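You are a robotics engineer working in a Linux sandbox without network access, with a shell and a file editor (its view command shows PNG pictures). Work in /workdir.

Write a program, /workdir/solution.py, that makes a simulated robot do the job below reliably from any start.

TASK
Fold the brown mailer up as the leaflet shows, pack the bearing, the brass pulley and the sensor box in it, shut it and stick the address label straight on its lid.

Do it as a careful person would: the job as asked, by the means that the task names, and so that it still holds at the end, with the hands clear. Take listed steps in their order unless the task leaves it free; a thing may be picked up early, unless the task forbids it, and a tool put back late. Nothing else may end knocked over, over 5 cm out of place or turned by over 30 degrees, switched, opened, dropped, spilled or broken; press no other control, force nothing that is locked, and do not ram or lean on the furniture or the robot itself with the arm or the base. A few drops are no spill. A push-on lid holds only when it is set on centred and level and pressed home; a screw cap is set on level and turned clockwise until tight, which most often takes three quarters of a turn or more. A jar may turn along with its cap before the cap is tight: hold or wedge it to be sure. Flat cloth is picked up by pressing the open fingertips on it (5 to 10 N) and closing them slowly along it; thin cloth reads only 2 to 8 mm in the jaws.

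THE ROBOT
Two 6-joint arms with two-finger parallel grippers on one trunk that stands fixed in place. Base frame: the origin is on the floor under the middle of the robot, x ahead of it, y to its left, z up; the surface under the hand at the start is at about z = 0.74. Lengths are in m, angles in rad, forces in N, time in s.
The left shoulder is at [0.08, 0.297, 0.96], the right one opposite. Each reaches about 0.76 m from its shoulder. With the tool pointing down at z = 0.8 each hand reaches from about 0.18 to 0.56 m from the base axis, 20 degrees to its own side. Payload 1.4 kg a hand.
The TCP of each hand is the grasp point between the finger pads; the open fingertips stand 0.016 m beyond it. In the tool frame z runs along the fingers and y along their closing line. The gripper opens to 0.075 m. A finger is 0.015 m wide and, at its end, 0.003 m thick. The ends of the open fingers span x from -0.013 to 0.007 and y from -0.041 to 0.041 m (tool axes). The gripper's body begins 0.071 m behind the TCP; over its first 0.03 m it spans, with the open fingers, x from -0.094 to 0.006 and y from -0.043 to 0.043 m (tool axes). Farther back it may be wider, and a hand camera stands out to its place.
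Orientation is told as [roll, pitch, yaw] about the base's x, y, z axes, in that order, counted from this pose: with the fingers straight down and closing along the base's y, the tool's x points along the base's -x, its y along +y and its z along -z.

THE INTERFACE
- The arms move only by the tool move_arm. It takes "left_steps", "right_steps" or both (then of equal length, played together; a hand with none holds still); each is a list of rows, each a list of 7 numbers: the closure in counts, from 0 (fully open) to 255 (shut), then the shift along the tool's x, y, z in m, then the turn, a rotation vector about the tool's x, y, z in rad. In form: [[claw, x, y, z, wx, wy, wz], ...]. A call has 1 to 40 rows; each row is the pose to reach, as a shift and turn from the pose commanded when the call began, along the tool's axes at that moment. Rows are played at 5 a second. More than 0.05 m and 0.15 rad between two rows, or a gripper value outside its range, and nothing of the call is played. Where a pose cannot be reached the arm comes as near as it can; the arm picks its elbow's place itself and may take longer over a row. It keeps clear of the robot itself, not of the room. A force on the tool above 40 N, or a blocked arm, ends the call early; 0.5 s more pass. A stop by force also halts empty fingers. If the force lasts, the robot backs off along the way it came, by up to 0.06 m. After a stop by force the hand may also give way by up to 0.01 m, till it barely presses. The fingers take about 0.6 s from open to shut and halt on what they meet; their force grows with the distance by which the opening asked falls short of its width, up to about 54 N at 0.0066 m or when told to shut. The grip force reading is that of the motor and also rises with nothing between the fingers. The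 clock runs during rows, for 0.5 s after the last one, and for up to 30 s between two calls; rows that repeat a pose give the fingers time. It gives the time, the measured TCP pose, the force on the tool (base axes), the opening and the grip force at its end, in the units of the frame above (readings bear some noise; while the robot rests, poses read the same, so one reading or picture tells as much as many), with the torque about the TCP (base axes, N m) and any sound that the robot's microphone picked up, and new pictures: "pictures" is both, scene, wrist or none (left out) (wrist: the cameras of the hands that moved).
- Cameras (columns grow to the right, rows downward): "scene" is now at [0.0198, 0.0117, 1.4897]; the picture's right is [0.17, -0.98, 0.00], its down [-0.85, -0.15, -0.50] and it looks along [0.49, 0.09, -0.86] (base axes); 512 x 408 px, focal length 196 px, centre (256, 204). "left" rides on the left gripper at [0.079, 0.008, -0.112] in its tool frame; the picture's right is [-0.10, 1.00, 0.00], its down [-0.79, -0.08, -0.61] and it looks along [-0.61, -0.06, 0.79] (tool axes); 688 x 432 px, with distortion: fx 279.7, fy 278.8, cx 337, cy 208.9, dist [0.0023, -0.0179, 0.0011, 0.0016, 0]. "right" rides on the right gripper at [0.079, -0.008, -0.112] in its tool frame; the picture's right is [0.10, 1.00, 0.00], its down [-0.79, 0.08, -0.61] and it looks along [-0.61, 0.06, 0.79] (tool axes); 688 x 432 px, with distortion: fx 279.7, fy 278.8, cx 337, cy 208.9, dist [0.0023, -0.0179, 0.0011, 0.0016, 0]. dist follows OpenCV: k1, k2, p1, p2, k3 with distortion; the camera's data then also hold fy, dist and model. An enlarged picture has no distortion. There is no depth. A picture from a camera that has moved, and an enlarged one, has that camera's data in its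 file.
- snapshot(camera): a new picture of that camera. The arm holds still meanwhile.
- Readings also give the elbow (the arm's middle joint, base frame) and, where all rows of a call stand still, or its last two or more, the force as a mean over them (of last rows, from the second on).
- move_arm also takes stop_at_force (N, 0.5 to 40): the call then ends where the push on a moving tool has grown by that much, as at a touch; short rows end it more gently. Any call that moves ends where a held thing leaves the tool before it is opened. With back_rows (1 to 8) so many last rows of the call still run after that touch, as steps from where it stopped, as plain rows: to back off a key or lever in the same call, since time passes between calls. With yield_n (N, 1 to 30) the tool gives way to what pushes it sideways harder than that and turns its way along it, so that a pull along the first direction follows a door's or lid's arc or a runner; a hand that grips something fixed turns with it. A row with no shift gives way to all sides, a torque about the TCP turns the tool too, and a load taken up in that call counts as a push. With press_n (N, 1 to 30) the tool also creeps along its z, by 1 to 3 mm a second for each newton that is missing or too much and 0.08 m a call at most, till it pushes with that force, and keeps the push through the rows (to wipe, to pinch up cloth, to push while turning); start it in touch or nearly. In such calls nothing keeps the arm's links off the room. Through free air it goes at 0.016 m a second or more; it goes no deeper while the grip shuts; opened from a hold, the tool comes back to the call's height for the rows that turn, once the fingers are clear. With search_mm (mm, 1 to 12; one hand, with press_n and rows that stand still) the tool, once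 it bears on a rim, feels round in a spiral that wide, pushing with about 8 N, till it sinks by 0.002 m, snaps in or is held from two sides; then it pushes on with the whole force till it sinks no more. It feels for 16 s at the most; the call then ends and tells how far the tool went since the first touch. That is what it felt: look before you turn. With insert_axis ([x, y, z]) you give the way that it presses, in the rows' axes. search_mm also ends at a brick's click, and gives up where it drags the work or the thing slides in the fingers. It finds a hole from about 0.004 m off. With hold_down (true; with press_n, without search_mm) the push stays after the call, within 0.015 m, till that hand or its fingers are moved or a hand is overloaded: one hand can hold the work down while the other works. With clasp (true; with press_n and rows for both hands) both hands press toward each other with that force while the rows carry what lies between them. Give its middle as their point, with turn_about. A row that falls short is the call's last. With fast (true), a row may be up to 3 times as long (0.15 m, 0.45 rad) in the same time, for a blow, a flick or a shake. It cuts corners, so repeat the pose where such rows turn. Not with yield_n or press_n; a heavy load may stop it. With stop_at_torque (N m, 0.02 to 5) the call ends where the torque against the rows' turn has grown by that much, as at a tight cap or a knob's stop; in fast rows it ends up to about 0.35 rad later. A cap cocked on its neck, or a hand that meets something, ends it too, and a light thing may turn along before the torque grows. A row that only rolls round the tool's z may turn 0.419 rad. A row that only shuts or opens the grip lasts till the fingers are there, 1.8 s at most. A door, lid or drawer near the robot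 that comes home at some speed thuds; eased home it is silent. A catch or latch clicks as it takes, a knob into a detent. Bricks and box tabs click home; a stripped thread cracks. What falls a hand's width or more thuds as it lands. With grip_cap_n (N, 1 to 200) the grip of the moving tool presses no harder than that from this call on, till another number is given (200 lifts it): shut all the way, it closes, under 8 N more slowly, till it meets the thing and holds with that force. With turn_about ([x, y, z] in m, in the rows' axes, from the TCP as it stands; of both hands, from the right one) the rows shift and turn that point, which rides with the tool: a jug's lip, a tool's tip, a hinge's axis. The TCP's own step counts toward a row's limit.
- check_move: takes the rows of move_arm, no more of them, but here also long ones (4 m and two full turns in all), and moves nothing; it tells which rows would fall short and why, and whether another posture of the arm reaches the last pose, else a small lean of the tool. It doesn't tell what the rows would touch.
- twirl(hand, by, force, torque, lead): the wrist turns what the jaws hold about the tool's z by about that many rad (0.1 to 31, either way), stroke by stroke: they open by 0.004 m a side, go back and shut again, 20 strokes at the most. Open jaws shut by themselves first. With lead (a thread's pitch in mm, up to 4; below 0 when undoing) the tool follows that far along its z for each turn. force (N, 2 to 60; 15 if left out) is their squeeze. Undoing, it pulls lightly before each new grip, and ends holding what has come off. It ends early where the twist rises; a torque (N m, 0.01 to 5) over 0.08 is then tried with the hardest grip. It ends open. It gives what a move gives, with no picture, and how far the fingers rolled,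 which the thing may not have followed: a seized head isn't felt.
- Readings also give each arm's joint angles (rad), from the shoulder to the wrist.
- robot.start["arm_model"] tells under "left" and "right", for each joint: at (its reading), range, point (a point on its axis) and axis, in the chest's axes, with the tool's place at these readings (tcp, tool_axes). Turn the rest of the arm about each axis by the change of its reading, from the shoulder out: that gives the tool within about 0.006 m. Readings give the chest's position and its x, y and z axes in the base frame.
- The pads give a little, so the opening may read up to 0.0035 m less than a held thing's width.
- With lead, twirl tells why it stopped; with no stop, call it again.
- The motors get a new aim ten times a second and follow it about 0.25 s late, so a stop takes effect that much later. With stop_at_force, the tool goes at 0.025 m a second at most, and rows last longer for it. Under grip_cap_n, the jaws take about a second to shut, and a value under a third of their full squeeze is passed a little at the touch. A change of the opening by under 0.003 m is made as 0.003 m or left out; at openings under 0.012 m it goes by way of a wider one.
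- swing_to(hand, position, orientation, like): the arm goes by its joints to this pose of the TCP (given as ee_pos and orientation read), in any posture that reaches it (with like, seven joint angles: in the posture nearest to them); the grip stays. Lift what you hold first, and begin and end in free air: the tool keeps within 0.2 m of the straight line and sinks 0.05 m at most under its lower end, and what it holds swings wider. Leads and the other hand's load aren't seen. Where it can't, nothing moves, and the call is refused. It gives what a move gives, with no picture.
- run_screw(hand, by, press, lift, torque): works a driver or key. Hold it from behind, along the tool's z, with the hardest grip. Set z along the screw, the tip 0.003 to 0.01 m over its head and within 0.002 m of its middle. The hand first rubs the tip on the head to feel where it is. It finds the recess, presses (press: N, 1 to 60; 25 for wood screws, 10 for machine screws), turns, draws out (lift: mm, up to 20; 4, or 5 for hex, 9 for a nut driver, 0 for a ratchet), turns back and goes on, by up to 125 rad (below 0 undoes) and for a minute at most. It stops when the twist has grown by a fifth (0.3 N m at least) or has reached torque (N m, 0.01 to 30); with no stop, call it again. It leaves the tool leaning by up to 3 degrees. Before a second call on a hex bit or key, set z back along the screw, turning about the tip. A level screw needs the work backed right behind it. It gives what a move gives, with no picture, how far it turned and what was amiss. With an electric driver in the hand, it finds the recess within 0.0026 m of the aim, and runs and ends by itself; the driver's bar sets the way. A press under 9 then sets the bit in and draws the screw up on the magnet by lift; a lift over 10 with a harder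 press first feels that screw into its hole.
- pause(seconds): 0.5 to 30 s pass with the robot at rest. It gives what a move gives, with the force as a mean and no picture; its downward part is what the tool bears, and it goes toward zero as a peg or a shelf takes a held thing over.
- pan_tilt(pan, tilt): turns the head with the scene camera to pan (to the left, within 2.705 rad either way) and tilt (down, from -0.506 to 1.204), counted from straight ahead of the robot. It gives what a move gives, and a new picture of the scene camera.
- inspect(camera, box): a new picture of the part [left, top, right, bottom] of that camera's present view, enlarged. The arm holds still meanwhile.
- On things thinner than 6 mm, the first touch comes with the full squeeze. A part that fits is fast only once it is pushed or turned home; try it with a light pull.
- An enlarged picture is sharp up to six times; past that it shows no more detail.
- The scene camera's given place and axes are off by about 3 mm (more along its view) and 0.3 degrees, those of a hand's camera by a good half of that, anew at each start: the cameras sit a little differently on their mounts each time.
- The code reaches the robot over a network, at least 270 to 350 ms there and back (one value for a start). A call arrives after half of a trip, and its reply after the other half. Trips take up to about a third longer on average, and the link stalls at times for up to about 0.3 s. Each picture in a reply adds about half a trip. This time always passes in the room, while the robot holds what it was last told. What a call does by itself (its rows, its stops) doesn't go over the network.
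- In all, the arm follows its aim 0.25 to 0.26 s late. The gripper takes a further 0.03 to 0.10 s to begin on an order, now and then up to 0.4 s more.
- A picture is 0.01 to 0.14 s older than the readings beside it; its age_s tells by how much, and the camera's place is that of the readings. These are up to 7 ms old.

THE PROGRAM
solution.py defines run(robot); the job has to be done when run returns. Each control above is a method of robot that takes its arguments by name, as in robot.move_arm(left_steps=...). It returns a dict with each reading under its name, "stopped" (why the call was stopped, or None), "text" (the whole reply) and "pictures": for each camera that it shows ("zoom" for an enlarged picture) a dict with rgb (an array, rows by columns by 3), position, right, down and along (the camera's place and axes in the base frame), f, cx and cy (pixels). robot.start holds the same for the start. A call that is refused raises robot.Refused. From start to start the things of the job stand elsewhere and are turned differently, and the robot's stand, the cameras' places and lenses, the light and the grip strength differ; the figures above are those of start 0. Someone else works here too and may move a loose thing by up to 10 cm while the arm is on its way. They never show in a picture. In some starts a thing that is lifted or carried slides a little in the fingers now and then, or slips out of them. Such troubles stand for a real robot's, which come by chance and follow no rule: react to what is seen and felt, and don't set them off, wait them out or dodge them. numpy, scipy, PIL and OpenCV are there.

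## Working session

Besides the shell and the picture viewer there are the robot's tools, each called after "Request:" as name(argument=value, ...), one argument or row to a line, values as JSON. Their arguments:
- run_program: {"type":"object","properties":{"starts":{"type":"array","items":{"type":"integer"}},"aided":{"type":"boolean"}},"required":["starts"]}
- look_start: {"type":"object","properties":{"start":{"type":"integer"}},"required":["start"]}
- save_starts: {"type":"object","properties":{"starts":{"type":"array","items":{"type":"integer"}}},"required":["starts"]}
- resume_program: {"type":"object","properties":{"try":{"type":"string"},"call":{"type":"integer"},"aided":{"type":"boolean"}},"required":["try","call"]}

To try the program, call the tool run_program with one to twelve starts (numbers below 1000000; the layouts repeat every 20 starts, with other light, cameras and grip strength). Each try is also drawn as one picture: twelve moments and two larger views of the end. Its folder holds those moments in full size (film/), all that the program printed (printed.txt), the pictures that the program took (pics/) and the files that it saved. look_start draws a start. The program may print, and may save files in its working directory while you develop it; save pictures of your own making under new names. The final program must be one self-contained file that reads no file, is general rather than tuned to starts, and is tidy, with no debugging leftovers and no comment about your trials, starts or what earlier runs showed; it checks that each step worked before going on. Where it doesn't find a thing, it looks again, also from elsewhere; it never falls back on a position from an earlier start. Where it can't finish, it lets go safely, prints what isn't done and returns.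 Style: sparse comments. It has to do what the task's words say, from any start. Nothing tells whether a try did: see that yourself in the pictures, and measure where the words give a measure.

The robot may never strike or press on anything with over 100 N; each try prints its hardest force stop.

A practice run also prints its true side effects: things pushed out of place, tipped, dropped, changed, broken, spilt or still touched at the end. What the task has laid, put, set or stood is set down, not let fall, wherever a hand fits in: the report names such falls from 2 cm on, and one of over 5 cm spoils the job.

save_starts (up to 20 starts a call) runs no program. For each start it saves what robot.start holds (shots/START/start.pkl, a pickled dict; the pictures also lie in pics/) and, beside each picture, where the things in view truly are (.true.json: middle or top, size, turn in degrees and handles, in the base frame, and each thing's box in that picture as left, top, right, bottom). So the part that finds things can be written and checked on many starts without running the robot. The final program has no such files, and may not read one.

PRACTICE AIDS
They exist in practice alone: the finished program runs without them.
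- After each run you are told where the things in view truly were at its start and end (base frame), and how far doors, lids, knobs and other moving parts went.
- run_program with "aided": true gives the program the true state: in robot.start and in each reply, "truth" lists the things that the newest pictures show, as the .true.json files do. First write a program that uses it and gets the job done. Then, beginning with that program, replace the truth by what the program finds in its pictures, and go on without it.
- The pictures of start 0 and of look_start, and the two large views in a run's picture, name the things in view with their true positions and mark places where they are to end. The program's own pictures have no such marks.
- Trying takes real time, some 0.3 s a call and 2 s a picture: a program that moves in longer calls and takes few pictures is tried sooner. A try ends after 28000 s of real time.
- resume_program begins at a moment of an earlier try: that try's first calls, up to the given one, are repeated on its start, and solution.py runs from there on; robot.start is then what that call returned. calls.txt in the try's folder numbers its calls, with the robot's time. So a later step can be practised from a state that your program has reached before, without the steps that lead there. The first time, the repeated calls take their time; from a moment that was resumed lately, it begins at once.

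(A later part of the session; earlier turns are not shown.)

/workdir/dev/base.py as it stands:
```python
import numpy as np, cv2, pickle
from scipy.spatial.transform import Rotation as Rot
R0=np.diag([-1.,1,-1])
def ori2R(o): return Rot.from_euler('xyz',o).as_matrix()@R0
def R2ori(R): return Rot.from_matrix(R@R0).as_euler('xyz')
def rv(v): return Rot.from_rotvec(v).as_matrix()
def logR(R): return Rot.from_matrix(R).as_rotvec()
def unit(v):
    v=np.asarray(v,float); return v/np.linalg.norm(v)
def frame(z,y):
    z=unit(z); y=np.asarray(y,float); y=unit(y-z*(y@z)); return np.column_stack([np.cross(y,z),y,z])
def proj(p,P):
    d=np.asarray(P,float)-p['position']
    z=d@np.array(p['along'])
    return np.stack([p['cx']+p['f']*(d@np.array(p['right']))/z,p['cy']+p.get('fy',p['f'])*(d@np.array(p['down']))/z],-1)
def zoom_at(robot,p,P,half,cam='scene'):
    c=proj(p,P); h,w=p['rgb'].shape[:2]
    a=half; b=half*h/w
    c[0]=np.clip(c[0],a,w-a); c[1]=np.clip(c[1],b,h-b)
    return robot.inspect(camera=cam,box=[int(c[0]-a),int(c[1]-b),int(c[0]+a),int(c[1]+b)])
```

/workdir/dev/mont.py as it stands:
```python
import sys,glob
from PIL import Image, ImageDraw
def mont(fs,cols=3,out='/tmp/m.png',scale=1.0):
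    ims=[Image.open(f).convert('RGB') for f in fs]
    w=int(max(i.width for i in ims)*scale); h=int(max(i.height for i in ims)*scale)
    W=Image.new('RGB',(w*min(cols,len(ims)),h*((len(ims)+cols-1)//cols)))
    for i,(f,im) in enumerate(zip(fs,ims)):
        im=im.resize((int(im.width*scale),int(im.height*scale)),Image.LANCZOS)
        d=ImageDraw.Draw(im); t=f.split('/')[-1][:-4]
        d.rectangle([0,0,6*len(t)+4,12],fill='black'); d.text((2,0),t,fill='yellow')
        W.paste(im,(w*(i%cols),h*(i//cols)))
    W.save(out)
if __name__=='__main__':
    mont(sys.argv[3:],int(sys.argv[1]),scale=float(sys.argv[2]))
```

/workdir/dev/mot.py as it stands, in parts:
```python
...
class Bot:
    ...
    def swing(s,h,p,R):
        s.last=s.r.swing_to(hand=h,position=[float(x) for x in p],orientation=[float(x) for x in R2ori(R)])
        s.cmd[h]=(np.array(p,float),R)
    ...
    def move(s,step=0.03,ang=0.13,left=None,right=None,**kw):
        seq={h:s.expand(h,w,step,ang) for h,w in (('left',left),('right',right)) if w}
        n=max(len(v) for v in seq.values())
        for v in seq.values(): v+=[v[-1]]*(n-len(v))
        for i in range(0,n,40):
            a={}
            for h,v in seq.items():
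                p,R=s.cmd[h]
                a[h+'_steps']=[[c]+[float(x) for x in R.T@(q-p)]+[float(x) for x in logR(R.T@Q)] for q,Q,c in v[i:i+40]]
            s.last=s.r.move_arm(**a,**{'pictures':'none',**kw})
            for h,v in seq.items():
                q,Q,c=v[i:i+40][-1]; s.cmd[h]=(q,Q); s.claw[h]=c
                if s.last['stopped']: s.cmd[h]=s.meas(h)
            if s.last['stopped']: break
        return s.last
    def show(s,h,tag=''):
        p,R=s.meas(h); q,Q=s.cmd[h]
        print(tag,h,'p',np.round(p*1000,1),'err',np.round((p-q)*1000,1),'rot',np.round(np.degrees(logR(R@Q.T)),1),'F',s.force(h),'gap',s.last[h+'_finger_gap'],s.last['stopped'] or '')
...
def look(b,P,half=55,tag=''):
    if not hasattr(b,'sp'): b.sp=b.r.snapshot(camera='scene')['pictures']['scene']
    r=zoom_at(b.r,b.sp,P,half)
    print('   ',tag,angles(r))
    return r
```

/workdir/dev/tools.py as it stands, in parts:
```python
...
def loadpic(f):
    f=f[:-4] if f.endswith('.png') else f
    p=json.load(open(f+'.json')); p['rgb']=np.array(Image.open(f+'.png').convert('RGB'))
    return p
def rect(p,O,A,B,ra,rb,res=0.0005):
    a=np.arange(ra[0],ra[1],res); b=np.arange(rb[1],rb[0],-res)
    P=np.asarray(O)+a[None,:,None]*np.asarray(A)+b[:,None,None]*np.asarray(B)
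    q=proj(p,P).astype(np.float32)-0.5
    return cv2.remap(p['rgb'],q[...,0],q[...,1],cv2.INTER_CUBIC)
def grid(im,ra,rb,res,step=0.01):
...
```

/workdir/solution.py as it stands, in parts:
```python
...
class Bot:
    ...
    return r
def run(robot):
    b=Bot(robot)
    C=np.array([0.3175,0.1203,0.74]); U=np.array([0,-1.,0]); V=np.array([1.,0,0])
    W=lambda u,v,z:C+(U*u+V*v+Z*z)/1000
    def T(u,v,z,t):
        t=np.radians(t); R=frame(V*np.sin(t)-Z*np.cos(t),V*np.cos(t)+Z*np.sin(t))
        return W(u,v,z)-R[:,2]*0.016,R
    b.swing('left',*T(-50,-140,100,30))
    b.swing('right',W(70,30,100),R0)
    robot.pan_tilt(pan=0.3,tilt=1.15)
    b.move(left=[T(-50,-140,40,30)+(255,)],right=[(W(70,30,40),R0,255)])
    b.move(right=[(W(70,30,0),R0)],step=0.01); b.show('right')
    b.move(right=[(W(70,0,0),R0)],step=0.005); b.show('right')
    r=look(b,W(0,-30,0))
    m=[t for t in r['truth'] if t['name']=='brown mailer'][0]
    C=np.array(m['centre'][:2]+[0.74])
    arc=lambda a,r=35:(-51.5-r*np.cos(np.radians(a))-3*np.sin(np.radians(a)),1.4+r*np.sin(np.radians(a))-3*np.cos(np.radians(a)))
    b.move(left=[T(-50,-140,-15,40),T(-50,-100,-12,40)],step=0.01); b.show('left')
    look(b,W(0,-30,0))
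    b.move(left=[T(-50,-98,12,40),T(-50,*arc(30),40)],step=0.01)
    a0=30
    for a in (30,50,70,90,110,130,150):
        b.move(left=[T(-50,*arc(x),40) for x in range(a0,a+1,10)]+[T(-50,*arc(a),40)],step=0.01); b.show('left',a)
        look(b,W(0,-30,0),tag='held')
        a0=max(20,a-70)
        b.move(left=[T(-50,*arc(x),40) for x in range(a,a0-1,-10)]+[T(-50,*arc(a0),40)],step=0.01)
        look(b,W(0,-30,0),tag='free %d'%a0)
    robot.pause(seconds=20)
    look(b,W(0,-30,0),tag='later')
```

```bash
cd /workdir && python3 - <<'EOF'
import sys; sys.path.insert(0,'/workdir/dev')
from tools import *
for i in (0,1,5,9):
  s=pickle.load(open(f'shots/{i}/start.pkl','rb'))
  for h in ('left','right'):
    m=s['arm_model'][h]; P=np.array(m['point']); A=np.array(m['axis']); q=np.array(m['at'])
    R=np.array(m['tool_axes']).T; tcp=np.array(m['tcp'])
    f=np.cross(A[1],[0,0,1.])
    pl=lambda v:np.array([v@f,v[2]])
    u=pl(P[3]-P[1]); fo=pl(P[4]-P[3])
    Wp=P[5]+A[5]*((P[6]-P[5])@A[5])
    w=pl(Wp-P[4])
    an=lambda v:np.arctan2(v[0],v[1])
    print(h,P[0],np.round([np.arctan2(f[1],f[0]),q[0],(P[1]-P[0])@f,np.linalg.norm(u),an(u)-q[1],np.linalg.norm(fo),an(fo)-q[1]-q[3],np.linalg.norm(w),(an(w)-q[1]-q[3]-q[4]+np.pi)%(2*np.pi)-np.pi],4),np.round(R.T@(Wp-tcp),4),np.round(R.T@A[6],3),np.round([R[:,2]@A[1],q[5]-np.pi/2,np.arctan2(R[:,1]@A[5],-R[:,0]@A[5]),q[6],A[5]@f],3))
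EOF
```

```text
left [ 0.06    0.3    -0.0409] [-1.308e-01  1.307e-01  2.000e-02  2.640e-01 -1.000e-04  2.523e-01
 -2.405e-01  7.410e-02 -8.000e-04] [-0.044   0.     -0.1663] [ 0. -0. -1.] [ 0.006  0.006 -0.131  0.131  1.   ]
right [ 0.06   -0.3    -0.0409] [ 8.222e-01  8.222e-01  2.000e-02  2.640e-01 -2.000e-04  2.522e-01
 -2.403e-01  7.400e-02 -6.000e-04] [-0.0441 -0.     -0.1663] [-0. -0.  1.] [ 0.006 -0.006 -2.321  0.82  -1.   ]
left [ 0.06    0.3    -0.0409] [-4.556e-01  4.555e-01  1.990e-02  2.640e-01  1.000e-04  2.522e-01
 -2.401e-01  7.390e-02 -1.000e-03] [-4.410e-02 -1.000e-04 -1.663e-01] [-0.  0. -1.] [-0.005 -0.005 -0.456  0.457  1.   ]
right [ 0.06   -0.3    -0.0409] [ 6.036e-01  6.037e-01  2.010e-02  2.640e-01 -4.000e-04  2.522e-01
 -2.399e-01  7.400e-02 -3.000e-04] [-0.044   0.     -0.1663] [-0.  0.  1.] [ 0.006 -0.006 -2.538  0.603 -1.   ]
left [ 0.06    0.3    -0.0409] [ 5.236e-01 -5.236e-01  2.000e-02  2.640e-01  1.000e-04  2.523e-01
 -2.404e-01  7.400e-02  1.000e-04] [-0.0441 -0.     -0.1663] [ 0. -0. -1.] [ 0.016  0.016  0.52  -0.52   1.   ]
right [ 0.06   -0.3    -0.0409] [ 0.3314  0.3314  0.02    0.264   0.      0.2523 -0.24    0.074   0.0006] [-0.044  -0.     -0.1663] [ 0. -0.  1.] [ 0.005 -0.005 -2.809  0.332 -1.   ]
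left [ 0.06    0.3    -0.0409] [-8.196e-01  8.196e-01  2.000e-02  2.640e-01 -0.000e+00  2.523e-01
 -2.402e-01  7.400e-02 -3.000e-04] [-0.0439 -0.     -0.1663] [ 0. -0. -1.] [ 0.002  0.002 -0.816  0.816  1.   ]
right [ 0.06   -0.3    -0.0409] [ 2.194e-01  2.194e-01  2.000e-02  2.640e-01 -0.000e+00  2.522e-01
 -2.402e-01  7.400e-02 -2.000e-04] [-4.400e-02  1.000e-04 -1.663e-01] [0. 0. 1.] [ 0.005 -0.005 -2.922  0.219 -1.   ]
```

```bash
cd /workdir && cat >> dev/base.py <<'EOF'
SHOULDER={'left':np.array([0.06,0.3,0.96]),'right':np.array([0.06,-0.3,0.96])}
LIM=np.array([[-2.58,3.02],[-1.536,2.059],[0.035,3.054],[-1.536,1.536],[-1.536,1.536],[-2.059,2.059]])
def ik(h,p,R):
    w=np.asarray(p)+R@[-0.044,0,-0.1663]-SHOULDER[h]
    az=np.arctan2(w[1],w[0]); f=np.array([np.cos(az),np.sin(az),0]); n=np.array([-f[1],f[0],0])
    z=R[:,2]; phi=np.arctan2(z@f,z[2])%(2*np.pi); b=np.arcsin(np.clip(z@n,-1,1))
    e=-np.cos(phi)*f+np.sin(phi)*np.array([0,0,1.])
    r=np.arctan2(R[:,1]@e,-R[:,0]@e)
    a=np.array([w@f-0.02-0.074*np.sin(phi),w[2]-0.074*np.cos(phi)]); D=np.linalg.norm(a)
    c=(D*D-0.264**2-0.2522**2)/(2*0.264*0.2522)
    el=np.arccos(np.clip(c,-1,1))
    q2=np.arctan2(a[0],a[1])-np.arctan2(0.2522*np.sin(el),0.264+0.2522*np.cos(el))
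    q4=el+0.2402
    q=np.array([-az if h=='left' else az,q2,q4,phi-q2-q4,b,r])
    m=min(np.min(np.minimum(q-LIM[:,0],LIM[:,1]-q)),(0.5162-D)*8)
    return q,m
EOF
python3 - <<'EOF'
import sys; sys.path.insert(0,'/workdir/dev')
from tools import *
print(ik('left',[0.4015, 0.0608, 1.0985],ori2R([-1.43, 0.815, 0.176])),[0.19, 0.188, 0.0, 2.077, -0.342, 0.281, 2.049])
print(ik('right',[0.2512, -0.5524, 0.9985],ori2R([-0.007, -0.007, -0.602])),[-0.881, 0.332, 0.0, 1.361, 1.44, 1.576, -0.279])
C=np.array([0.3175,0.1203,0.74]); U=np.array([0,-1.,0]); V=np.array([1.,0,0]);Z=np.array([0,0,1.])
W=lambda u,v,z:C+(U*u+V*v+Z*z)/1000
for sg in (1,-1):
  for a in ((-50,-140,100,30),(-50,-165,-15,40),(-50,-50,40,40)):
    t=np.radians(a[3]); R=frame(V*np.sin(t)-Z*np.cos(t),sg*(V*np.cos(t)+Z*np.sin(t)))
    for h in ('left','right'): print(sg,a,h,*[np.round(x,2) for x in ik(h,W(*a[:3])-R[:,2]*.016,R)])
EOF
```

```text
(array([ 0.18937959,  0.18980037,  2.0766785 , -0.33910542, -1.29144638,
       -2.04692132]), np.float64(0.01207868263936085)) [0.19, 0.188, 0.0, 2.077, -0.342, 0.281, 2.049]
(array([-0.88161515,  0.33231066,  1.36128599,  1.439336  , -0.00479626,
       -0.27961142]), np.float64(0.09666399738946407)) [-0.881, 0.332, 0.0, 1.361, 1.44, 1.576, -0.279]
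1 (-50, -140, 100, 30) left [ 1.42 -0.21  2.64  0.63  0.52  0.17] 0.41
1 (-50, -140, 100, 30) right [ 1.51  0.7   1.48  0.93 -0.52  3.07] -1.01
1 (-50, -165, -15, 40) left [ 1.71  0.53  2.73  0.    0.69 -0.18] 0.32
1 (-50, -165, -15, 40) right [ 1.63  0.99  1.54  0.66 -0.7  -3.07] -1.01
1 (-50, -50, 40, 40) left [ 1.09  0.18  2.79 -0.2   0.61  0.6 ] 0.27
1 (-50, -50, 40, 40) right [ 1.36  0.84  1.58  0.55 -0.68  2.87] -0.81
-1 (-50, -140, 100, 30) left [ 1.27 -0.76  2.9   0.84  0.5  -2.8 ] -0.74
-1 (-50, -140, 100, 30) right [ 1.52  1.15  0.65  1.31 -0.52 -0.06] 0.09
-1 (-50, -165, -15, 40) left [ 1.85  0.57  3.04 -0.24  0.67  2.78] -0.72
-1 (-50, -165, -15, 40) right [ 1.62  1.36  0.77  1.06 -0.7   0.06] 0.14
-1 (-50, -50, 40, 40) left [ 0.76 -0.03  3.11 -0.49  0.46 -2.2 ] -0.14
-1 (-50, -50, 40, 40) right [ 1.4   1.21  0.85  0.94 -0.69 -0.23] 0.19
```

```bash
cd /workdir && python3 - <<'EOF'
s=open('solution.py').read()
s=s[s.index('def run'):]
s=s.replace("""    b.swing('left',*T(-50,-140,100,30))
    b.swing('right',W(70,30,100),R0)
""","""    b.swing('right',W(75,30,100),R0)
    p,R=T(-50,-140,100,30); q,Q=b.cmd['left']
    print(robot.check_move(left_steps=[[0]+list(Q.T@(p-q))+list(logR(Q.T@R))])['text'])
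    b.move(left=[(p,R)]); b.show('left')
""").replace('W(70,','W(75,')
open('solution.py','w').write(open('dev/base.py').read()+open('dev/mot.py').read()+s)
EOF
```

```text
(no output)
```

Request:
run_program(
  starts=[0],
  aided=true,
)

```text
start 0: the program ran to its end; ended at 79 s after 42 calls; force stops 0; side effects: none; picture: runs/008_start0/film.png
truly, at the start (base frame, m): brown mailer middle [0.318, 0.12, 0.741], turned -90.0 degrees; bearing middle [0.358, 0.442, 0.749], turned 113.0 degrees; brown mailer inside top [0.322, 0.12, 0.743], turned -90.0 degrees; brass pulley middle [0.543, 0.385, 0.753], turned -2.0 degrees; sensor box middle [0.594, 0.257, 0.753], turned -125.0 degrees; address label middle [0.51, -0.26, 0.815], turned -101.0 degrees; brown mailer right wall top middle [0.318, -0.025, 0.741], turned to -0.0 degrees (shut 90.0, open 0.0); brown mailer right inner wall middle [0.319, -0.054, 0.741], turned to -0.0 degrees (shut 90.0, open 0.0); brown mailer right outer wall middle [0.318, 0.005, 0.741], turned to -0.0 degrees (shut 90.0, open 0.0); brown mailer right front ear middle [0.242, 0.013, 0.741], turned to -0.0 degrees (shut 90.0, open 0.0); brown mailer right back ear middle [0.395, 0.014, 0.741], turned to 0.0 degrees (shut 90.0, open 0.0); brown mailer front wall middle [0.24, 0.12, 0.741], turned to 0.0 degrees (shut 90.0, open 0.0); brown mailer left wall top middle [0.317, 0.265, 0.741], turned to -0.0 degrees (shut 90.0, open 0.0); brown mailer left inner wall middle [0.317, 0.294, 0.741], turned to -0.0 degrees (shut 90.0, open 0.0); brown mailer left outer wall middle [0.317, 0.235, 0.741], turned to -0.0 degrees (shut 90.0, open 0.0); brown mailer back wall middle [0.396, 0.121, 0.741], turned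 to -0.0 degrees (shut 90.0, open 0.0)
truly, at the end (base frame, m): brown mailer middle [0.318, 0.12, 0.741], turned -90.0 degrees; bearing middle [0.358, 0.442, 0.749], turned 113.0 degrees; brown mailer inside top [0.322, 0.12, 0.743], turned -90.0 degrees; brass pulley middle [0.543, 0.385, 0.753], turned -2.0 degrees; sensor box middle [0.594, 0.257, 0.753], turned -125.0 degrees; address label middle [0.51, -0.26, 0.815], turned -101.0 degrees; brown mailer right outer wall middle [0.318, 0.005, 0.741], turned to -0.0 degrees (shut 90.0, open 0.0); brown mailer right wall top middle [0.318, -0.025, 0.741], turned to -0.0 degrees (shut 90.0, open 0.0); brown mailer right back ear middle [0.395, 0.014, 0.741], turned to 0.0 degrees (shut 90.0, open 0.0); brown mailer right inner wall middle [0.319, -0.054, 0.741], turned to -0.0 degrees (shut 90.0, open 0.0); brown mailer right front ear middle [0.242, 0.013, 0.741], turned to -0.0 degrees (shut 90.0, open 0.0); brown mailer back wall middle [0.396, 0.121, 0.741], turned to -0.0 degrees (shut 90.0, open 0.0); brown mailer front wall middle [0.24, 0.12, 0.741], turned to 0.0 degrees (shut 90.0, open 0.0); brown mailer right lid wing middle [0.473, 0.025, 0.741], turned to 0.0 degrees (shut 90.0, open 0.0); brown mailer lid middle [0.472, 0.121, 0.741], turned to -0.0 degrees (shut 90.0, open 0.0); brown mailer left front ear middle [0.24, 0.227, 0.741], turned to -0.0 degrees (shut 90.0, open 0.0)
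truly, parts that move: brown mailer right wall top turns from 90 (shut) to 0 (open) degrees: -0 at the start, -0 to -0 on the way, -0 at the end; brown mailer right inner wall turns from 90 (shut) to 0 (open) degrees: -0 at the start, -0 to -0 on the way, -0 at the end; brown mailer right outer wall turns from 90 (shut) to 0 (open) degrees: -0 at the start, -0 to -0 on the way, -0 at the end; brown mailer right front ear turns from 90 (shut) to 0 (open) degrees: -0 at the start, -0 to -0 on the way, -0 at the end; brown mailer right back ear turns from 90 (shut) to 0 (open) degrees: 0 at the start, 0 to 0 on the way, 0 at the end; brown mailer front wall turns from 90 (shut) to 0 (open) degrees: 0 at the start, 0 to 0 on the way, 0 at the end; brown mailer left wall top turns from 90 (shut) to 0 (open) degrees: -0 at the start, -0 to -0 on the way, -0 at the end; brown mailer left inner wall turns from 90 (shut) to 0 (open) degrees: -0 at the start, -0 to -0 on the way, -0 at the end
rot [-6.4 14.4 16.9] F [0.7 0.7 0.5] gap 0.0 
     row=0 rwt=0 rbe=0 riw=0 rfe=0 bw=0 fw=0 rlw=0 lfe=0 lid=0 | [0.318, 0.12, 0.741] yaw -90.0 tilt 0
30 left p [214.4 199.1 908.8] err [-10.   29.1 140.2] rot [-5.7 14.4 17.1] F [-0.1  0.  -0.4] gap 0.0 
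    held row=0 rwt=0 rbe=0 riw=0 rfe=0 bw=0 fw=0 rlw=0 lfe=0 lid=0 | [0.318, 0.12, 0.741] yaw -90.0 tilt 0
    free 20 row=0 rwt=0 rbe=0 riw=0 rfe=0 bw=0 fw=0 rlw=0 lfe=0 lid=0 | [0.318, 0.12, 0.741] yaw -90.0 tilt 0
50 left p [224.  202.1 916.3] err [ -7.4  32.1 137.8] rot [-5.9 14.3 17.1] F [-0.7  0.1 -1.7] gap 0.0 
    held row=0 rwt=0 rbe=0 riw=0 rfe=0 bw=0 fw=0 rlw=0 lid=0 lfe=0 | [0.318, 0.12, 0.741] yaw -90.0 tilt 0
    free 20 row=0 rwt=0 rbe=0 riw=0 rfe=0 bw=0 fw=0 rlw=0 lfe=0 lid=0 | [0.318, 0.12, 0.741] yaw -90.0 tilt 0
70 left p [233.6 206.1 921.2] err [ -7.8  36.1 135.7] rot [-5.6 14.4 17.3] F [-0.8 -0.4 -0.1] gap 0.0 
    held row=0 rwt=0 rbe=0 riw=0 rfe=0 bw=0 fw=0 rlw=0 lid=0 lfe=0 | [0.318, 0.12, 0.741] yaw -90.0 tilt 0
    free 20 row=0 rwt=0 rbe=0 riw=0 rfe=0 bw=0 fw=0 rlw=0 lfe=0 lid=0 | [0.318, 0.12, 0.741] yaw -90.0 tilt 0
90 left p [245.2 209.7 921.9] err [ -8.   39.7 133.2] rot [-5.8 14.4 17.1] F [-0.4  0.   0. ] gap 0.0 
    held row=0 rwt=0 rbe=0 riw=0 rfe=0 bw=0 fw=0 rlw=0 lid=0 lfe=0 | [0.318, 0.12, 0.741] yaw -90.0 tilt 0
    free 20 row=0 rwt=0 rbe=0 riw=0 rfe=0 bw=0 fw=0 rlw=0 lfe=0 lid=0 | [0.318, 0.12, 0.741] yaw -90.0 tilt 0
110 left p [257.2 212.1 918.5] err [ -8.2  42.1 130.9] rot [-6.  14.2 17.2] F [-1.3 -0.2  0.2] gap 0.0 
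    held row=0 rwt=0 rbe=0 riw=0 rfe=0 bw=0 fw=0 rlw=0 lid=0 lfe=0 | [0.318, 0.12, 0.741] yaw -90.0 tilt 0
    free 40 row=0 rwt=0 rbe=0 riw=0 rfe=0 bw=0 fw=0 rlw=0 lid=0 lfe=0 | [0.318, 0.12, 0.741] yaw -90.0 tilt 0
130 left p [267.7 212.5 911.3] err [ -8.7  42.5 128.9] rot [-6.3 13.9 17.2] F [-0.6  0.7  2.1] gap 0.0 
    held row=0 rwt=0 rbe=0 riw=0 rfe=0 bw=0 fw=0 rlw=0 lid=0 lfe=0 | [0.318, 0.12, 0.741] yaw -90.0 tilt 0
    free 60 row=0 rwt=0 rbe=0 riw=0 rfe=0 bw=0 fw=0 rlw=0 lid=0 lfe=0 | [0.318, 0.12, 0.741] yaw -90.0 tilt 0
150 left p [274.4 214.8 901.4] err [-10.6  44.8 127.6] rot [-6.2 14.  17.1] F [-0.8 -0.4  0.5] gap 0.0 
    held row=0 rwt=0 rbe=0 riw=0 rfe=0 bw=0 fw=0 rlw=0 lfe=0 low=0 | [0.318, 0.12, 0.741] yaw -90.0 tilt 0
    free 80 row=0 rwt=0 rbe=0 riw=0 rfe=0 bw=0 fw=0 rlw=0 lid=0 lfe=0 | [0.318, 0.12, 0.741] yaw -90.0 tilt 0
    later row=0 rwt=0 rbe=0 riw=0 rfe=0 bw=0 fw=0 rlw=0 lid=0 lfe=0 | [0.318, 0.12, 0.741] yaw -90.0 tilt 0
```

```bash
cd /workdir && head -9 runs/008_start0/printed.txt; python3 dev/mont.py 2 1 runs/008_start0/film/0[24]*.png
```

```text
left hand would fall short: row 1 (row 1: the arm would meet the robot's body; short by 0.046 m and 0.332 rad; no clear posture reaches the last pose from here)
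 left p [194.  188.4 889.9] err [24.5 18.1 36. ] rot [-5.   4.7 17.8] F [-0.6 -1.4  1.8] gap 0.075 
 right p [347.3  46.2 773.8] err [-0.2  0.9 33.8] rot [ 0.2 -0.2  0.1] F [-0.5 -0.2  0.1] gap 0.0 
 right p [317.5  43.9 767.3] err [ 0.  -1.4 27.3] rot [-0.3  0.4  0.1] F [ 4.1  3.6 -1.3] gap 0.0 
     row=0 rwt=0 rbe=0 riw=0 rfe=0 bw=0 fw=0 rlw=0 lfe=0 lid=0 | [0.318, 0.12, 0.741] yaw -90.0 tilt 0
 left p [193.9 188.9 888.3] err [-13.8  18.9 148. ] rot [-6.4 14.4 16.9] F [0.7 0.7 0.5] gap 0.0 
     row=0 rwt=0 rbe=0 riw=0 rfe=0 bw=0 fw=0 rlw=0 lfe=0 lid=0 | [0.318, 0.12, 0.741] yaw -90.0 tilt 0
30 left p [214.4 199.1 908.8] err [-10.   29.1 140.2] rot [-5.7 14.4 17.1] F [-0.1  0.  -0.4] gap 0.0 
    held row=0 rwt=0 rbe=0 riw=0 rfe=0 bw=0 fw=0 rlw=0 lfe=0 lid=0 | [0.318, 0.12, 0.741] yaw -90.0 tilt 0
```

View /tmp/m.png

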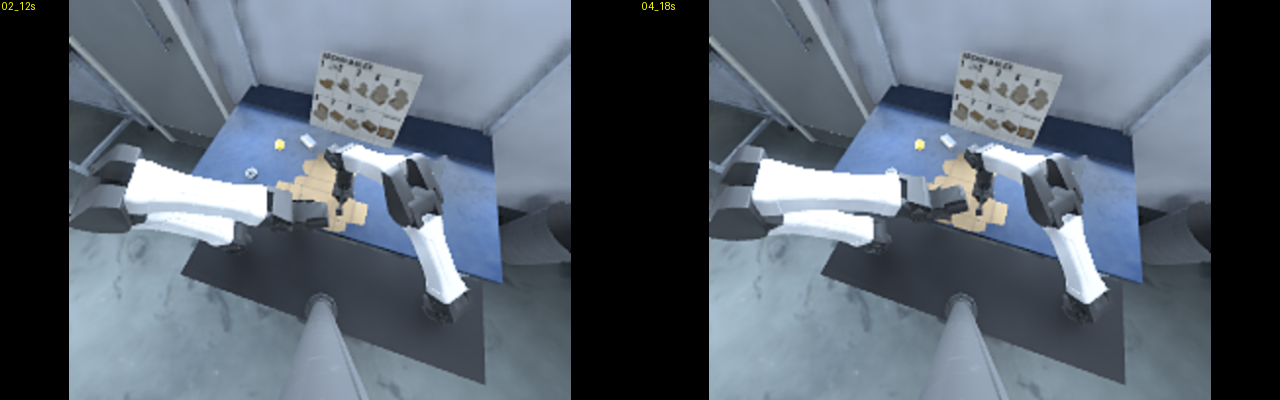

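```bash
cd /workdir && cat dev/base.py dev/mot.py > solution.py; cat >> solution.py <<'EOF'
def run(robot):
    b=Bot(robot)
    C=np.array([0.3175,0.1203,0.74]); U=np.array([0,-1.,0]); V=np.array([1.,0,0])
    W=lambda u,v,z:C+(U*u+V*v+Z*z)/1000
    def T(u,v,z,t):
        t=np.radians(t); R=frame(U*np.sin(t)-Z*np.cos(t),-U*np.cos(t)-Z*np.sin(t))
        return W(u,v,z)-R[:,2]*0.016,R
    b.swing('right',W(75,70,100),R0)
    b.swing('left',*T(-150,72,60,25))
    robot.pan_tilt(pan=0.3,tilt=1.15)
    r=b.move(left=[T(-150,72,30,25)+(255,)],right=[(W(75,70,40),R0,255)])
    r=b.move(right=[(W(75,70,-2),R0)],left=[T(-150,72,-3,25)],step=0.01); b.show('right'); b.show('left')
    print([l for l in r['text'].split('\n') if not l.startswith(('left_','right_','chest','head'))])
    b.move(left=[T(-118,72,-3,25)],step=0.005); b.show('left')
    P=W(-100,60,0)
    look(b,P,40)
    arc=lambda a,r,o=0:(-85-r*np.cos(np.radians(a))-o*np.sin(np.radians(a)),72,1.4+r*np.sin(np.radians(a))-o*np.cos(np.radians(a)))
    for a in (15,30,45,60,75):
        b.move(left=[T(*arc(a,33,-3),25)],step=0.005); b.show('left',a)
        look(b,P,40)
    b.move(left=[T(*arc(75,65),25),T(*arc(20,65),25)])
    look(b,P,40,'free')
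    b.move(left=[T(-145,72,4,25),T(-120,72,6,25)],step=0.01)
    a0=20
    for a in (70,90,110,130,150,170):
        b.move(left=[T(*arc(x,32,3),25) for x in range(a0,a+1,10)]+[T(*arc(a,32,3),25)],step=0.01); b.show('left',a)
        look(b,P,40,tag='held')
        a0=max(20,a-90)
        b.move(left=[T(*arc(x,32,3),25) for x in range(a,a0-1,-10)]+[T(*arc(a0,32,3),25)],step=0.01)
        look(b,P,40,tag='free %d'%a0)
    robot.pause(seconds=20)
    look(b,P,40,tag='later')
    r=b.move(left=[T(-150,72,100,25),T(-150,400,100,25)])
    print([l for l in r['text'].split('\n') if not l.startswith(('left_','right_','chest','head'))],list(r.keys()))
EOF
python3 - <<'EOF'
s=open('/workdir/solution.py').read()
s=s.replace("def run(robot):","import sys\nsys.stdout=open('log.txt','w',buffering=1)\ndef run(robot):")
open('/workdir/solution.py','w').write(s)
EOF
```

```text
(no output)
```

Request:
run_program(
  starts=[0],
  aided=true,
)

```text
start 0: the program ran to its end; ended at 91 s after 48 calls; force stops 0; side effects: spares box right back ear is still touched; picture: runs/009_start0/film.png
truly, at the start (base frame, m): brown mailer middle [0.318, 0.12, 0.741], turned -90.0 degrees; bearing middle [0.358, 0.442, 0.749], turned 113.0 degrees; brown mailer inside top [0.322, 0.12, 0.743], turned -90.0 degrees; brass pulley middle [0.543, 0.385, 0.753], turned -2.0 degrees; sensor box middle [0.594, 0.257, 0.753], turned -125.0 degrees; address label middle [0.51, -0.26, 0.815], turned -101.0 degrees; brown mailer right wall top middle [0.318, -0.025, 0.741], turned to -0.0 degrees (shut 90.0, open 0.0); brown mailer right inner wall middle [0.319, -0.054, 0.741], turned to -0.0 degrees (shut 90.0, open 0.0); brown mailer right outer wall middle [0.318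, 0.005, 0.741], turned to -0.0 degrees (shut 90.0, open 0.0); brown mailer right front ear middle [0.242, 0.013, 0.741], turned to -0.0 degrees (shut 90.0, open 0.0); brown mailer right back ear middle [0.395, 0.014, 0.741], turned to 0.0 degrees (shut 90.0, open 0.0); brown mailer front wall middle [0.24, 0.12, 0.741], turned to 0.0 degrees (shut 90.0, open 0.0); brown mailer left wall top middle [0.317, 0.265, 0.741], turned to -0.0 degrees (shut 90.0, open 0.0); brown mailer left inner wall middle [0.317, 0.294, 0.741], turned to -0.0 degrees (shut 90.0, open 0.0); brown mailer left outer wall middle [0.317, 0.235, 0.741], turned to -0.0 degrees (shut 90.0, open 0.0); brown mailer back wall middle [0.396, 0.121, 0.741], turned to -0.0 degrees (shut 90.0, open 0.0)
truly, at the end (base frame, m): brown mailer middle [0.318, 0.12, 0.742], turned -90.0 degrees; bearing middle [0.358, 0.442, 0.749], turned 113.0 degrees; brown mailer inside top [0.322, 0.12, 0.743], turned -90.0 degrees; brass pulley middle [0.543, 0.385, 0.753], turned -2.0 degrees; sensor box middle [0.594, 0.257, 0.753], turned -125.0 degrees; address label middle [0.51, -0.26, 0.815], turned -101.0 degrees; brown mailer right back ear middle [0.395, 0.013, 0.741], turned to 0.0 degrees (shut 90.0, open 0.0); brown mailer right outer wall middle [0.318, 0.005, 0.742], turned to 0.0 degrees (shut 90.0, open 0.0); brown mailer right lid wing middle [0.473, 0.025, 0.742], turned to 0.1 degrees (shut 90.0, open 0.0); brown mailer back wall middle [0.396, 0.12, 0.741], turned to -0.0 degrees (shut 90.0, open 0.0); brown mailer right wall top middle [0.318, -0.025, 0.742], turned to -0.0 degrees (shut 90.0, open 0.0); brown mailer right inner wall middle [0.319, -0.054, 0.742], turned to -0.0 degrees (shut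 90.0, open 0.0); brown mailer lid middle [0.472, 0.121, 0.742], turned to 0.0 degrees (shut 90.0, open 0.0); brown mailer right front ear middle [0.242, 0.012, 0.742], turned to 0.0 degrees (shut 90.0, open 0.0); brown mailer left lid wing middle [0.472, 0.217, 0.742], turned to -0.0 degrees (shut 90.0, open 0.0); brown mailer front wall middle [0.24, 0.12, 0.742], turned to -0.0 degrees (shut 90.0, open 0.0)
truly, parts that move: brown mailer right wall top turns from 90 (shut) to 0 (open) degrees: -0 at the start, -0 to -0 on the way, -0 at the end; brown mailer right inner wall turns from 90 (shut) to 0 (open) degrees: -0 at the start, -0 to -0 on the way, -0 at the end; brown mailer right outer wall turns from 90 (shut) to 0 (open) degrees: -0 at the start, -0 to -0 on the way, 0 at the end; brown mailer right front ear turns from 90 (shut) to 0 (open) degrees: -0 at the start, -0 to -0 on the way, 0 at the end; brown mailer right back ear turns from 90 (shut) to 0 (open) degrees: 0 at the start, 0 to 0 on the way, 0 at the end; brown mailer front wall turns from 90 (shut) to 0 (open) degrees: 0 at the start, 0 to 0 on the way, -0 at the end; brown mailer left wall top turns from 90 (shut) to 0 (open) degrees: -0 at the start, -0 to -0 on the way, 0 at the end; brown mailer left inner wall turns from 90 (shut) to 0 (open) degrees: -0 at the start, -0 to -0 on the way, 0 at the end
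```

```bash
cd /workdir && d=$(ls -d runs/* | tail -1); ls $d; sed -E 's/(r[a-z][a-z]|fw|low|lwt|liw|lfe)=-?[0-9]+ //g' $d/log.txt; python3 dev/mont.py 4 0.7 $(ls $d/pics/*zoom.png | head -12)
```

```text
calls.txt
film
film.png
log.txt
pics
printed.txt
solution.py
 right p [388.8  47.3 759.6] err [ 1.3  2.  21.6] rot [ 0.6 -0.4  0. ] F [4.3 3.9 5.7] gap 0.0 
 left p [391.3 277.4 756.5] err [1.8 0.3 5. ] rot [0.2 0.  0.1] F [ 0.1 -0.2  2.2] gap 0.0 
['time_s: 7.7', "left joints allow a turn about the tool's z of: [1.92, -2.269]", "right joints allow a turn about the tool's z of: [1.222, -2.793]"]
 left p [395.2 258.2 756.4] err [ 5.7 13.1  4.9] rot [ 2.  -1.3  0.4] F [1.5 5.7 4.8] gap 0.0 
     lbe=0 bw=0 llw=0 | [0.318, 0.12, 0.742] yaw -90.0 tilt 0
15 left p [390.4 249.4 763. ] err [ 0.9  6.2 -4.3] rot [ 1.3 -0.4 -0.5] F [ 1.3  0.3 -0.5] gap 0.0 
     lbe=1 bw=0 llw=0 | [0.318, 0.12, 0.742] yaw -90.0 tilt 0
30 left p [388.7 242.7 770.6] err [-0.8  3.6 -4.4] rot [ 1.1  0.2 -0.1] F [0.8 0.3 0.2] gap 0.0 
     lbe=1 bw=0 llw=0 | [0.318, 0.12, 0.742] yaw -90.0 tilt 0
45 left p [388.9 236.8 777.1] err [-0.6  3.5 -4.3] rot [ 1.1  0.1 -0.1] F [ 1.2  0.6 -1.5] gap 0.0 
     lbe=1 bw=0 llw=0 | [0.318, 0.12, 0.742] yaw -90.0 tilt 0
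60 left p [389.1 229.  781.9] err [-0.4  3.  -4.1] rot [ 1.   0.1 -0.1] F [ 0.5  0.6 -1.3] gap 0.0 
     lbe=1 bw=0 llw=0 | [0.318, 0.12, 0.742] yaw -90.0 tilt 0
75 left p [388.4 221.2 784.3] err [-1.1  3.5 -4.3] rot [ 1.   0.2 -0.1] F [ 0.8 -0.3 -0.3] gap 0.0 
     lbe=1 bw=0 llw=0 | [0.318, 0.12, 0.742] yaw -90.0 tilt 0
    free lbe=1 bw=0 llw=0 | [0.318, 0.12, 0.742] yaw -90.0 tilt 0
70 left p [388.1 229.3 780.8] err [-1.4  3.5 -4.1] rot [ 1.1  0.2 -0.1] F [ 1.2  0.6 -0.6] gap 0.0 
    held lbe=0 bw=0 llw=0 | [0.318, 0.12, 0.742] yaw -90.0 tilt 0
    free 20 lbe=0 bw=0 llw=0 | [0.318, 0.12, 0.742] yaw -90.0 tilt 0
90 left p [387.2 218.5 783.7] err [-2.3  3.4 -4.2] rot [ 1.   0.4 -0.1] F [-0.2 -0.2 -0.8] gap 0.0 
    held lbe=0 bw=0 llw=0 | [0.318, 0.12, 0.742] yaw -90.0 tilt 0
    free 20 lbe=0 bw=0 llw=0 | [0.318, 0.12, 0.742] yaw -90.0 tilt 0
110 left p [388.5 206.1 784.5] err [-1.   2.2 -2.5] rot [ 0.8  0.3 -0.1] F [ 0.7 -0.2 -0.6] gap 0.0 
    held lbe=0 bw=0 llw=0 | [0.318, 0.12, 0.742] yaw -90.0 tilt 0
    free 20 lbe=0 bw=0 llw=0 | [0.318, 0.12, 0.742] yaw -90.0 tilt 0
130 left p [391.9 195.8 784.2] err [2.4 2.  1.9] rot [ 0.6 -0.5 -0.1] F [ 0.6 -0.1  1.6] gap 0.0 
    held lbe=0 bw=0 llw=0 | [0.318, 0.12, 0.742] yaw -90.0 tilt 0
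    free 40 lbe=0 bw=0 llw=0 | [0.318, 0.12, 0.742] yaw -90.0 tilt 0
150 left p [391.7 187.8 777.3] err [2.2 2.  2.8] rot [ 0.4 -0.5  0. ] F [0.4 0.4 1.4] gap 0.0 
    held lbe=0 bw=0 llw=0 lid=0 | [0.318, 0.12, 0.742] yaw -90.0 tilt 0
    free 60 lbe=0 bw=0 llw=0 | [0.318, 0.12, 0.742] yaw -90.0 tilt 0
170 left p [391.2 183.3 766.8] err [1.7 2.2 2.4] rot [ 0.4 -0.5 -0.1] F [-0.6  0.9  0.6] gap 0.0 
    held lbe=0 bw=0 llw=0 lid=0 | [0.318, 0.12, 0.742] yaw -90.0 tilt 0
    free 80 lbe=0 bw=0 llw=0 | [0.318, 0.12, 0.742] yaw -90.0 tilt 0
    later lbe=0 bw=0 llw=0 | [0.318, 0.12, 0.742] yaw -90.0 tilt 0
['time_s: 90.6', 'left hand out of reach, approached as far as the arm can: row 8 (row 8: joint 4 at its end (1 is at the shoulder); short by 0.005 m and 0.0 rad)', "left joints allow a turn about the tool's z of: [1.92, -2.094]"] ['stopped', 'text', 'time_s', 'left_ee_pos', 'left_orientation', 'left_ft_force', 'left_moment', 'left_finger_gap', 'left_gripper_force', 'left_joint angles', 'left_elbow', 'left hand out of reach, approached as far as the arm can', 'right_ee_pos', 'right_orientation', 'right_ft_force', 'right_moment', 'right_finger_gap', 'right_gripper_force', 'right_joint angles', 'right_elbow', "left joints allow a turn about the tool's z of", 'chest position', 'chest axes', 'head pan, tilt', 'truth', 'pictures']
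```

View /tmp/m.png

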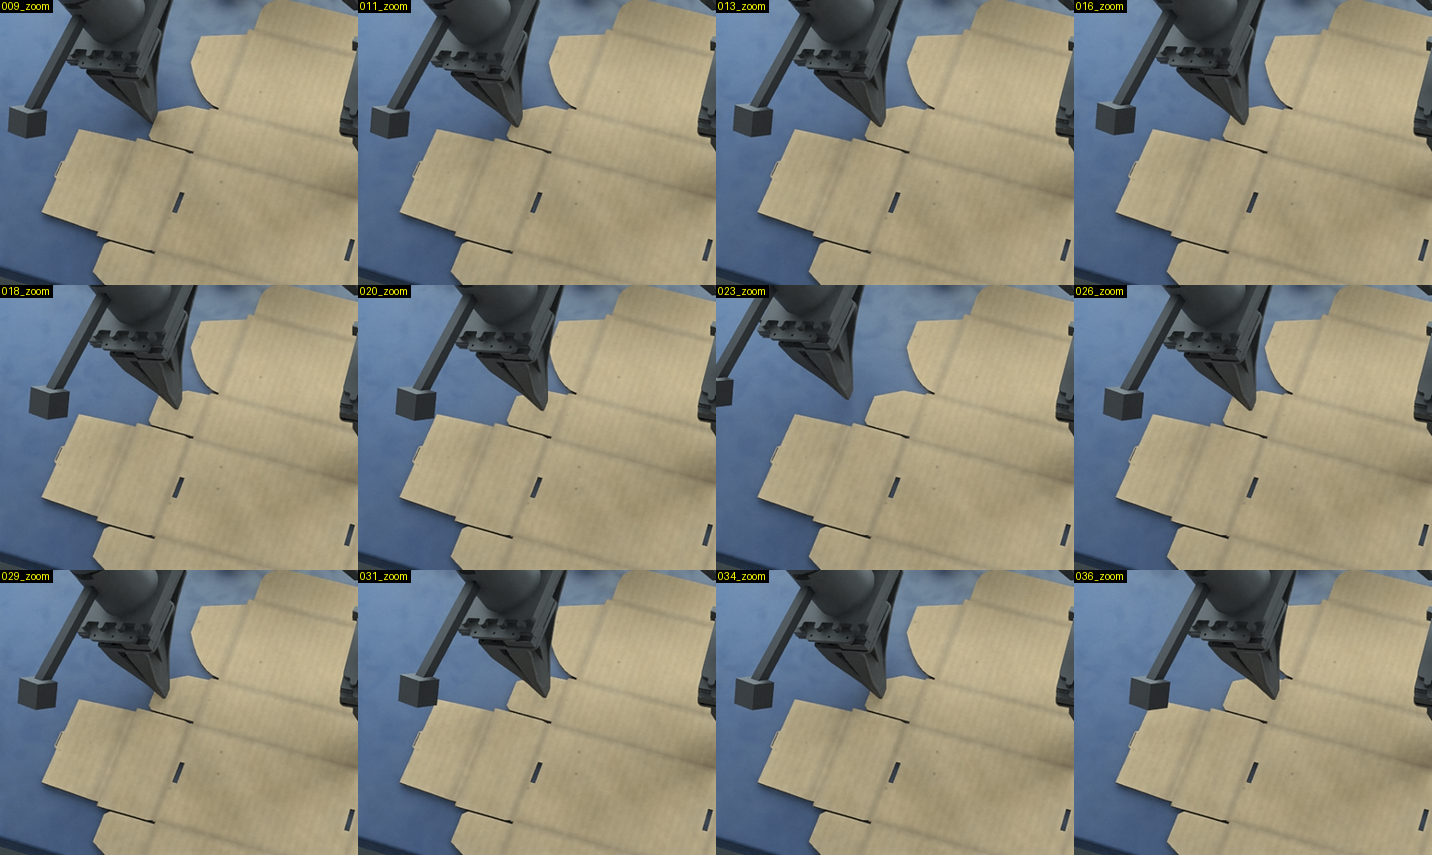

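```bash
cd /workdir && python3 - <<'EOF'
import sys; sys.path.insert(0,'/workdir/dev')
from tools import *
out=[]
for i in range(20):
    p=loadpic(f'shots/{i}/pics/000_scene')
    ra=(-0.7,0.7); rb=(0.0,1.0); res=0.0036
    im=grid(rect(p,[0,0,0.74],[0,-1,0],[1,0,0],ra,rb,res),ra,rb,res,0.1)
    cv2.putText(im,str(i),(350,260),0,0.7,(255,0,0),2)
    out.append(im)
Image.fromarray(np.vstack([np.hstack(out[i:i+4]) for i in range(0,20,4)])).save('/tmp/m.png')
EOF
```

```text
(no output)
```

View /tmp/m.png

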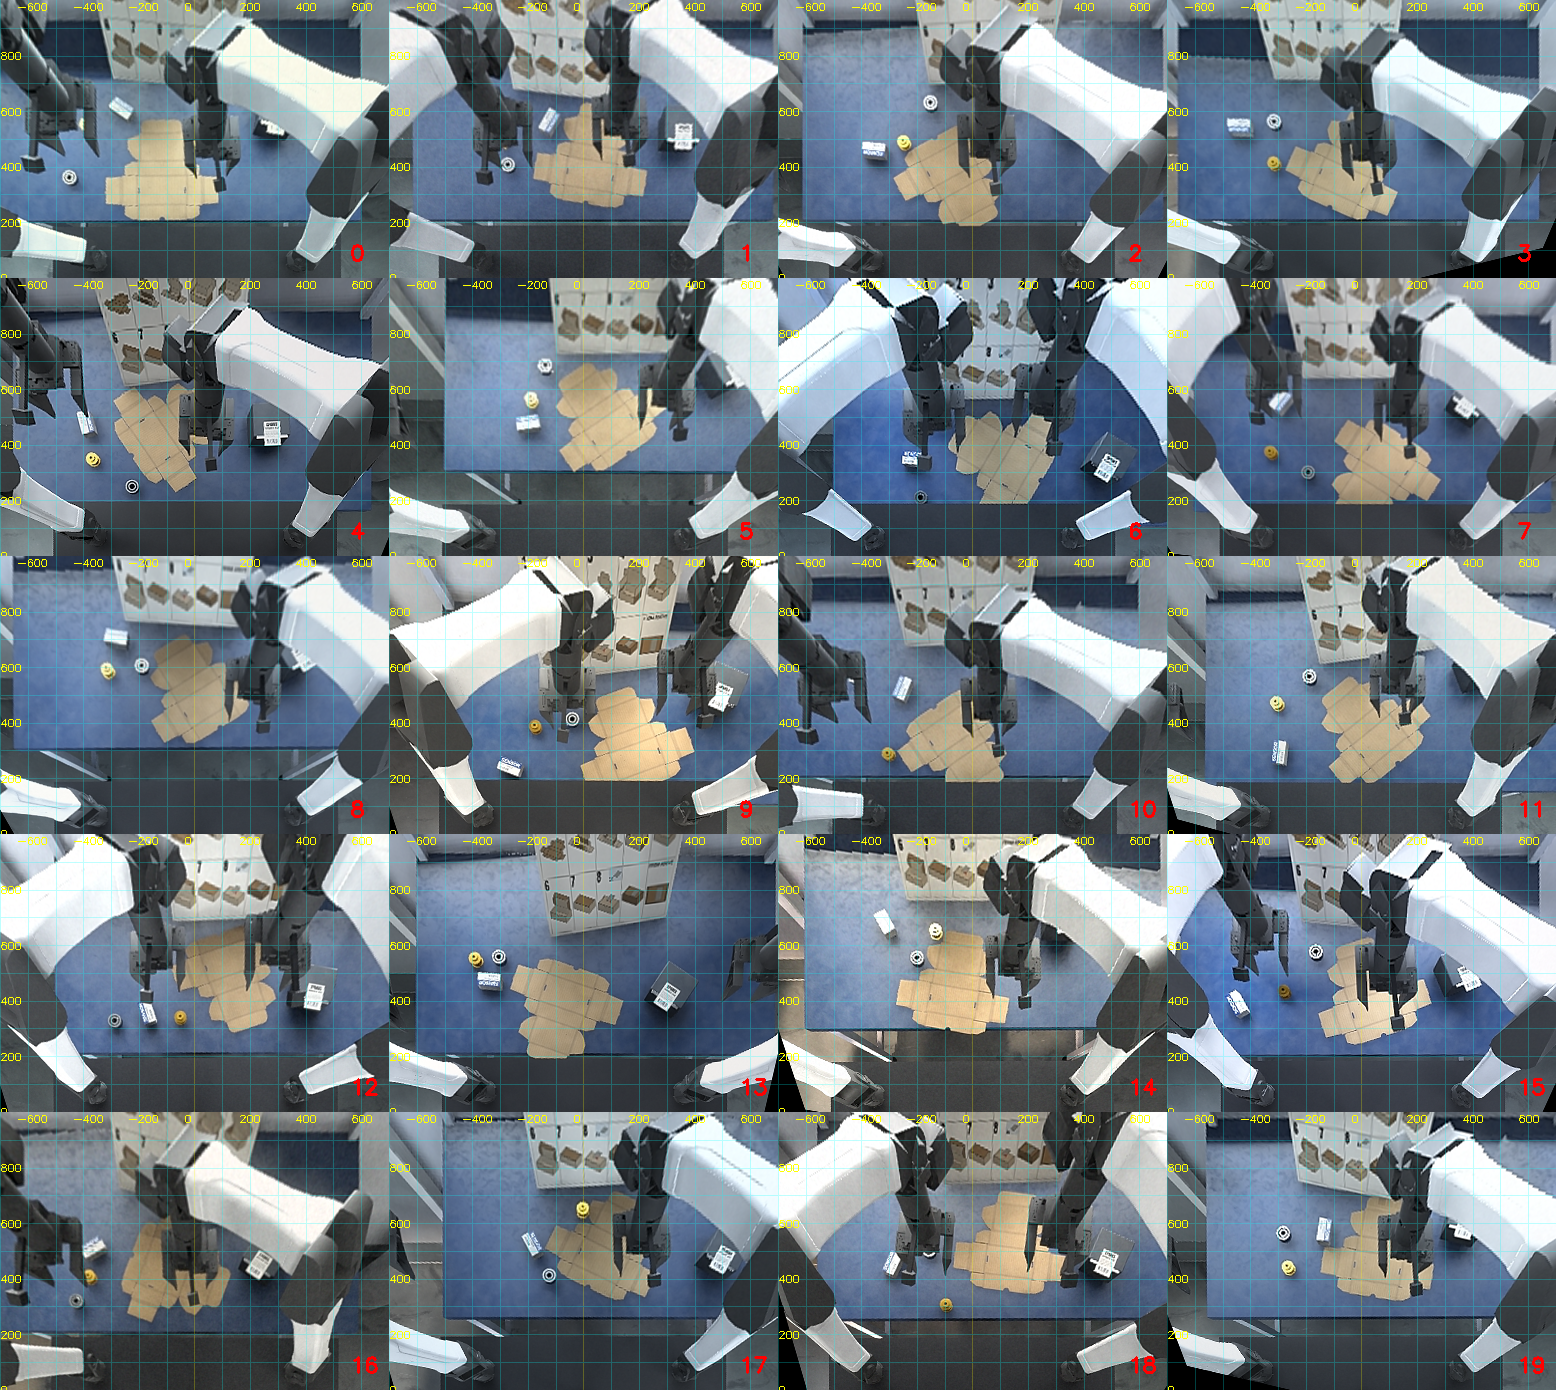

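```bash
cd /workdir && cat >> dev/mot.py <<'EOF'
import sys
sys.stdout=open('log.txt','w',buffering=1)
def boxframe(r):
    m=[t for t in r['truth'] if t['name']=='brown mailer'][0]
    C=np.array(m['centre'][:2]+[0.74]); a=np.radians(m['yaw'])
    U=np.array([np.cos(a),np.sin(a),0]); V=np.cross(Z,U)
    return C,U,V
EOF
sed -i "s/            if s.last\['stopped'\]: break/            for l in s.last['text'].split('\\\\n'):\n                if 'short by' in l: print('!!',l[:200])\n            if s.last['stopped']: break/" dev/mot.py
cat dev/base.py dev/mot.py > solution.py; cat >> solution.py <<'EOF'
def run(robot):
    b=Bot(robot)
    C,U,V=boxframe(robot.start)
    W=lambda u,v,z:C+(U*u+V*v+Z*z)/1000
    def T(u,v,z,t):
        t=np.radians(t); R=frame(V*np.sin(t)-Z*np.cos(t),-(V*np.cos(t)+Z*np.sin(t)))
        return W(u,v,z)-R[:,2]*0.016,R
    b.swing('left',W(-70,0,100),R0)
    b.swing('right',*T(60,-130,60,30))
    robot.pan_tilt(pan=0.1,tilt=1.15)
    b.move(right=[T(60,-130,30,30)+(255,)],left=[(W(-70,0,40),R0,255)])
    b.move(left=[(W(-70,0,0),R0)],step=0.01); b.show('left')
    P=W(0,-40,0)
    arc=lambda a,r=35:(-51.5-r*np.cos(np.radians(a))-3*np.sin(np.radians(a)),1.4+r*np.sin(np.radians(a))-3*np.cos(np.radians(a)))
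    b.move(right=[T(60,-130,-15,30),T(60,-90,-12,30)],step=0.01); b.show('right')
    look(b,P,45)
    b.move(right=[T(60,-88,12,30),T(60,*arc(30),30)],step=0.01)
    a0=30
    for a in (30,50,70,90,110,130,150,175):
        b.move(right=[T(60,*arc(x),30) for x in range(a0,a+1,10)]+[T(60,*arc(a),30)],step=0.01); b.show('right',a)
        look(b,P,45,tag='held')
        a0=max(20,a-80)
        b.move(right=[T(60,*arc(x),30) for x in range(a,a0-1,-10)]+[T(60,*arc(a0),30)],step=0.01)
        look(b,P,45,tag='free %d'%a0)
    robot.pause(seconds=20)
    look(b,P,45,tag='later')
EOF
```

```text
(no output)
```

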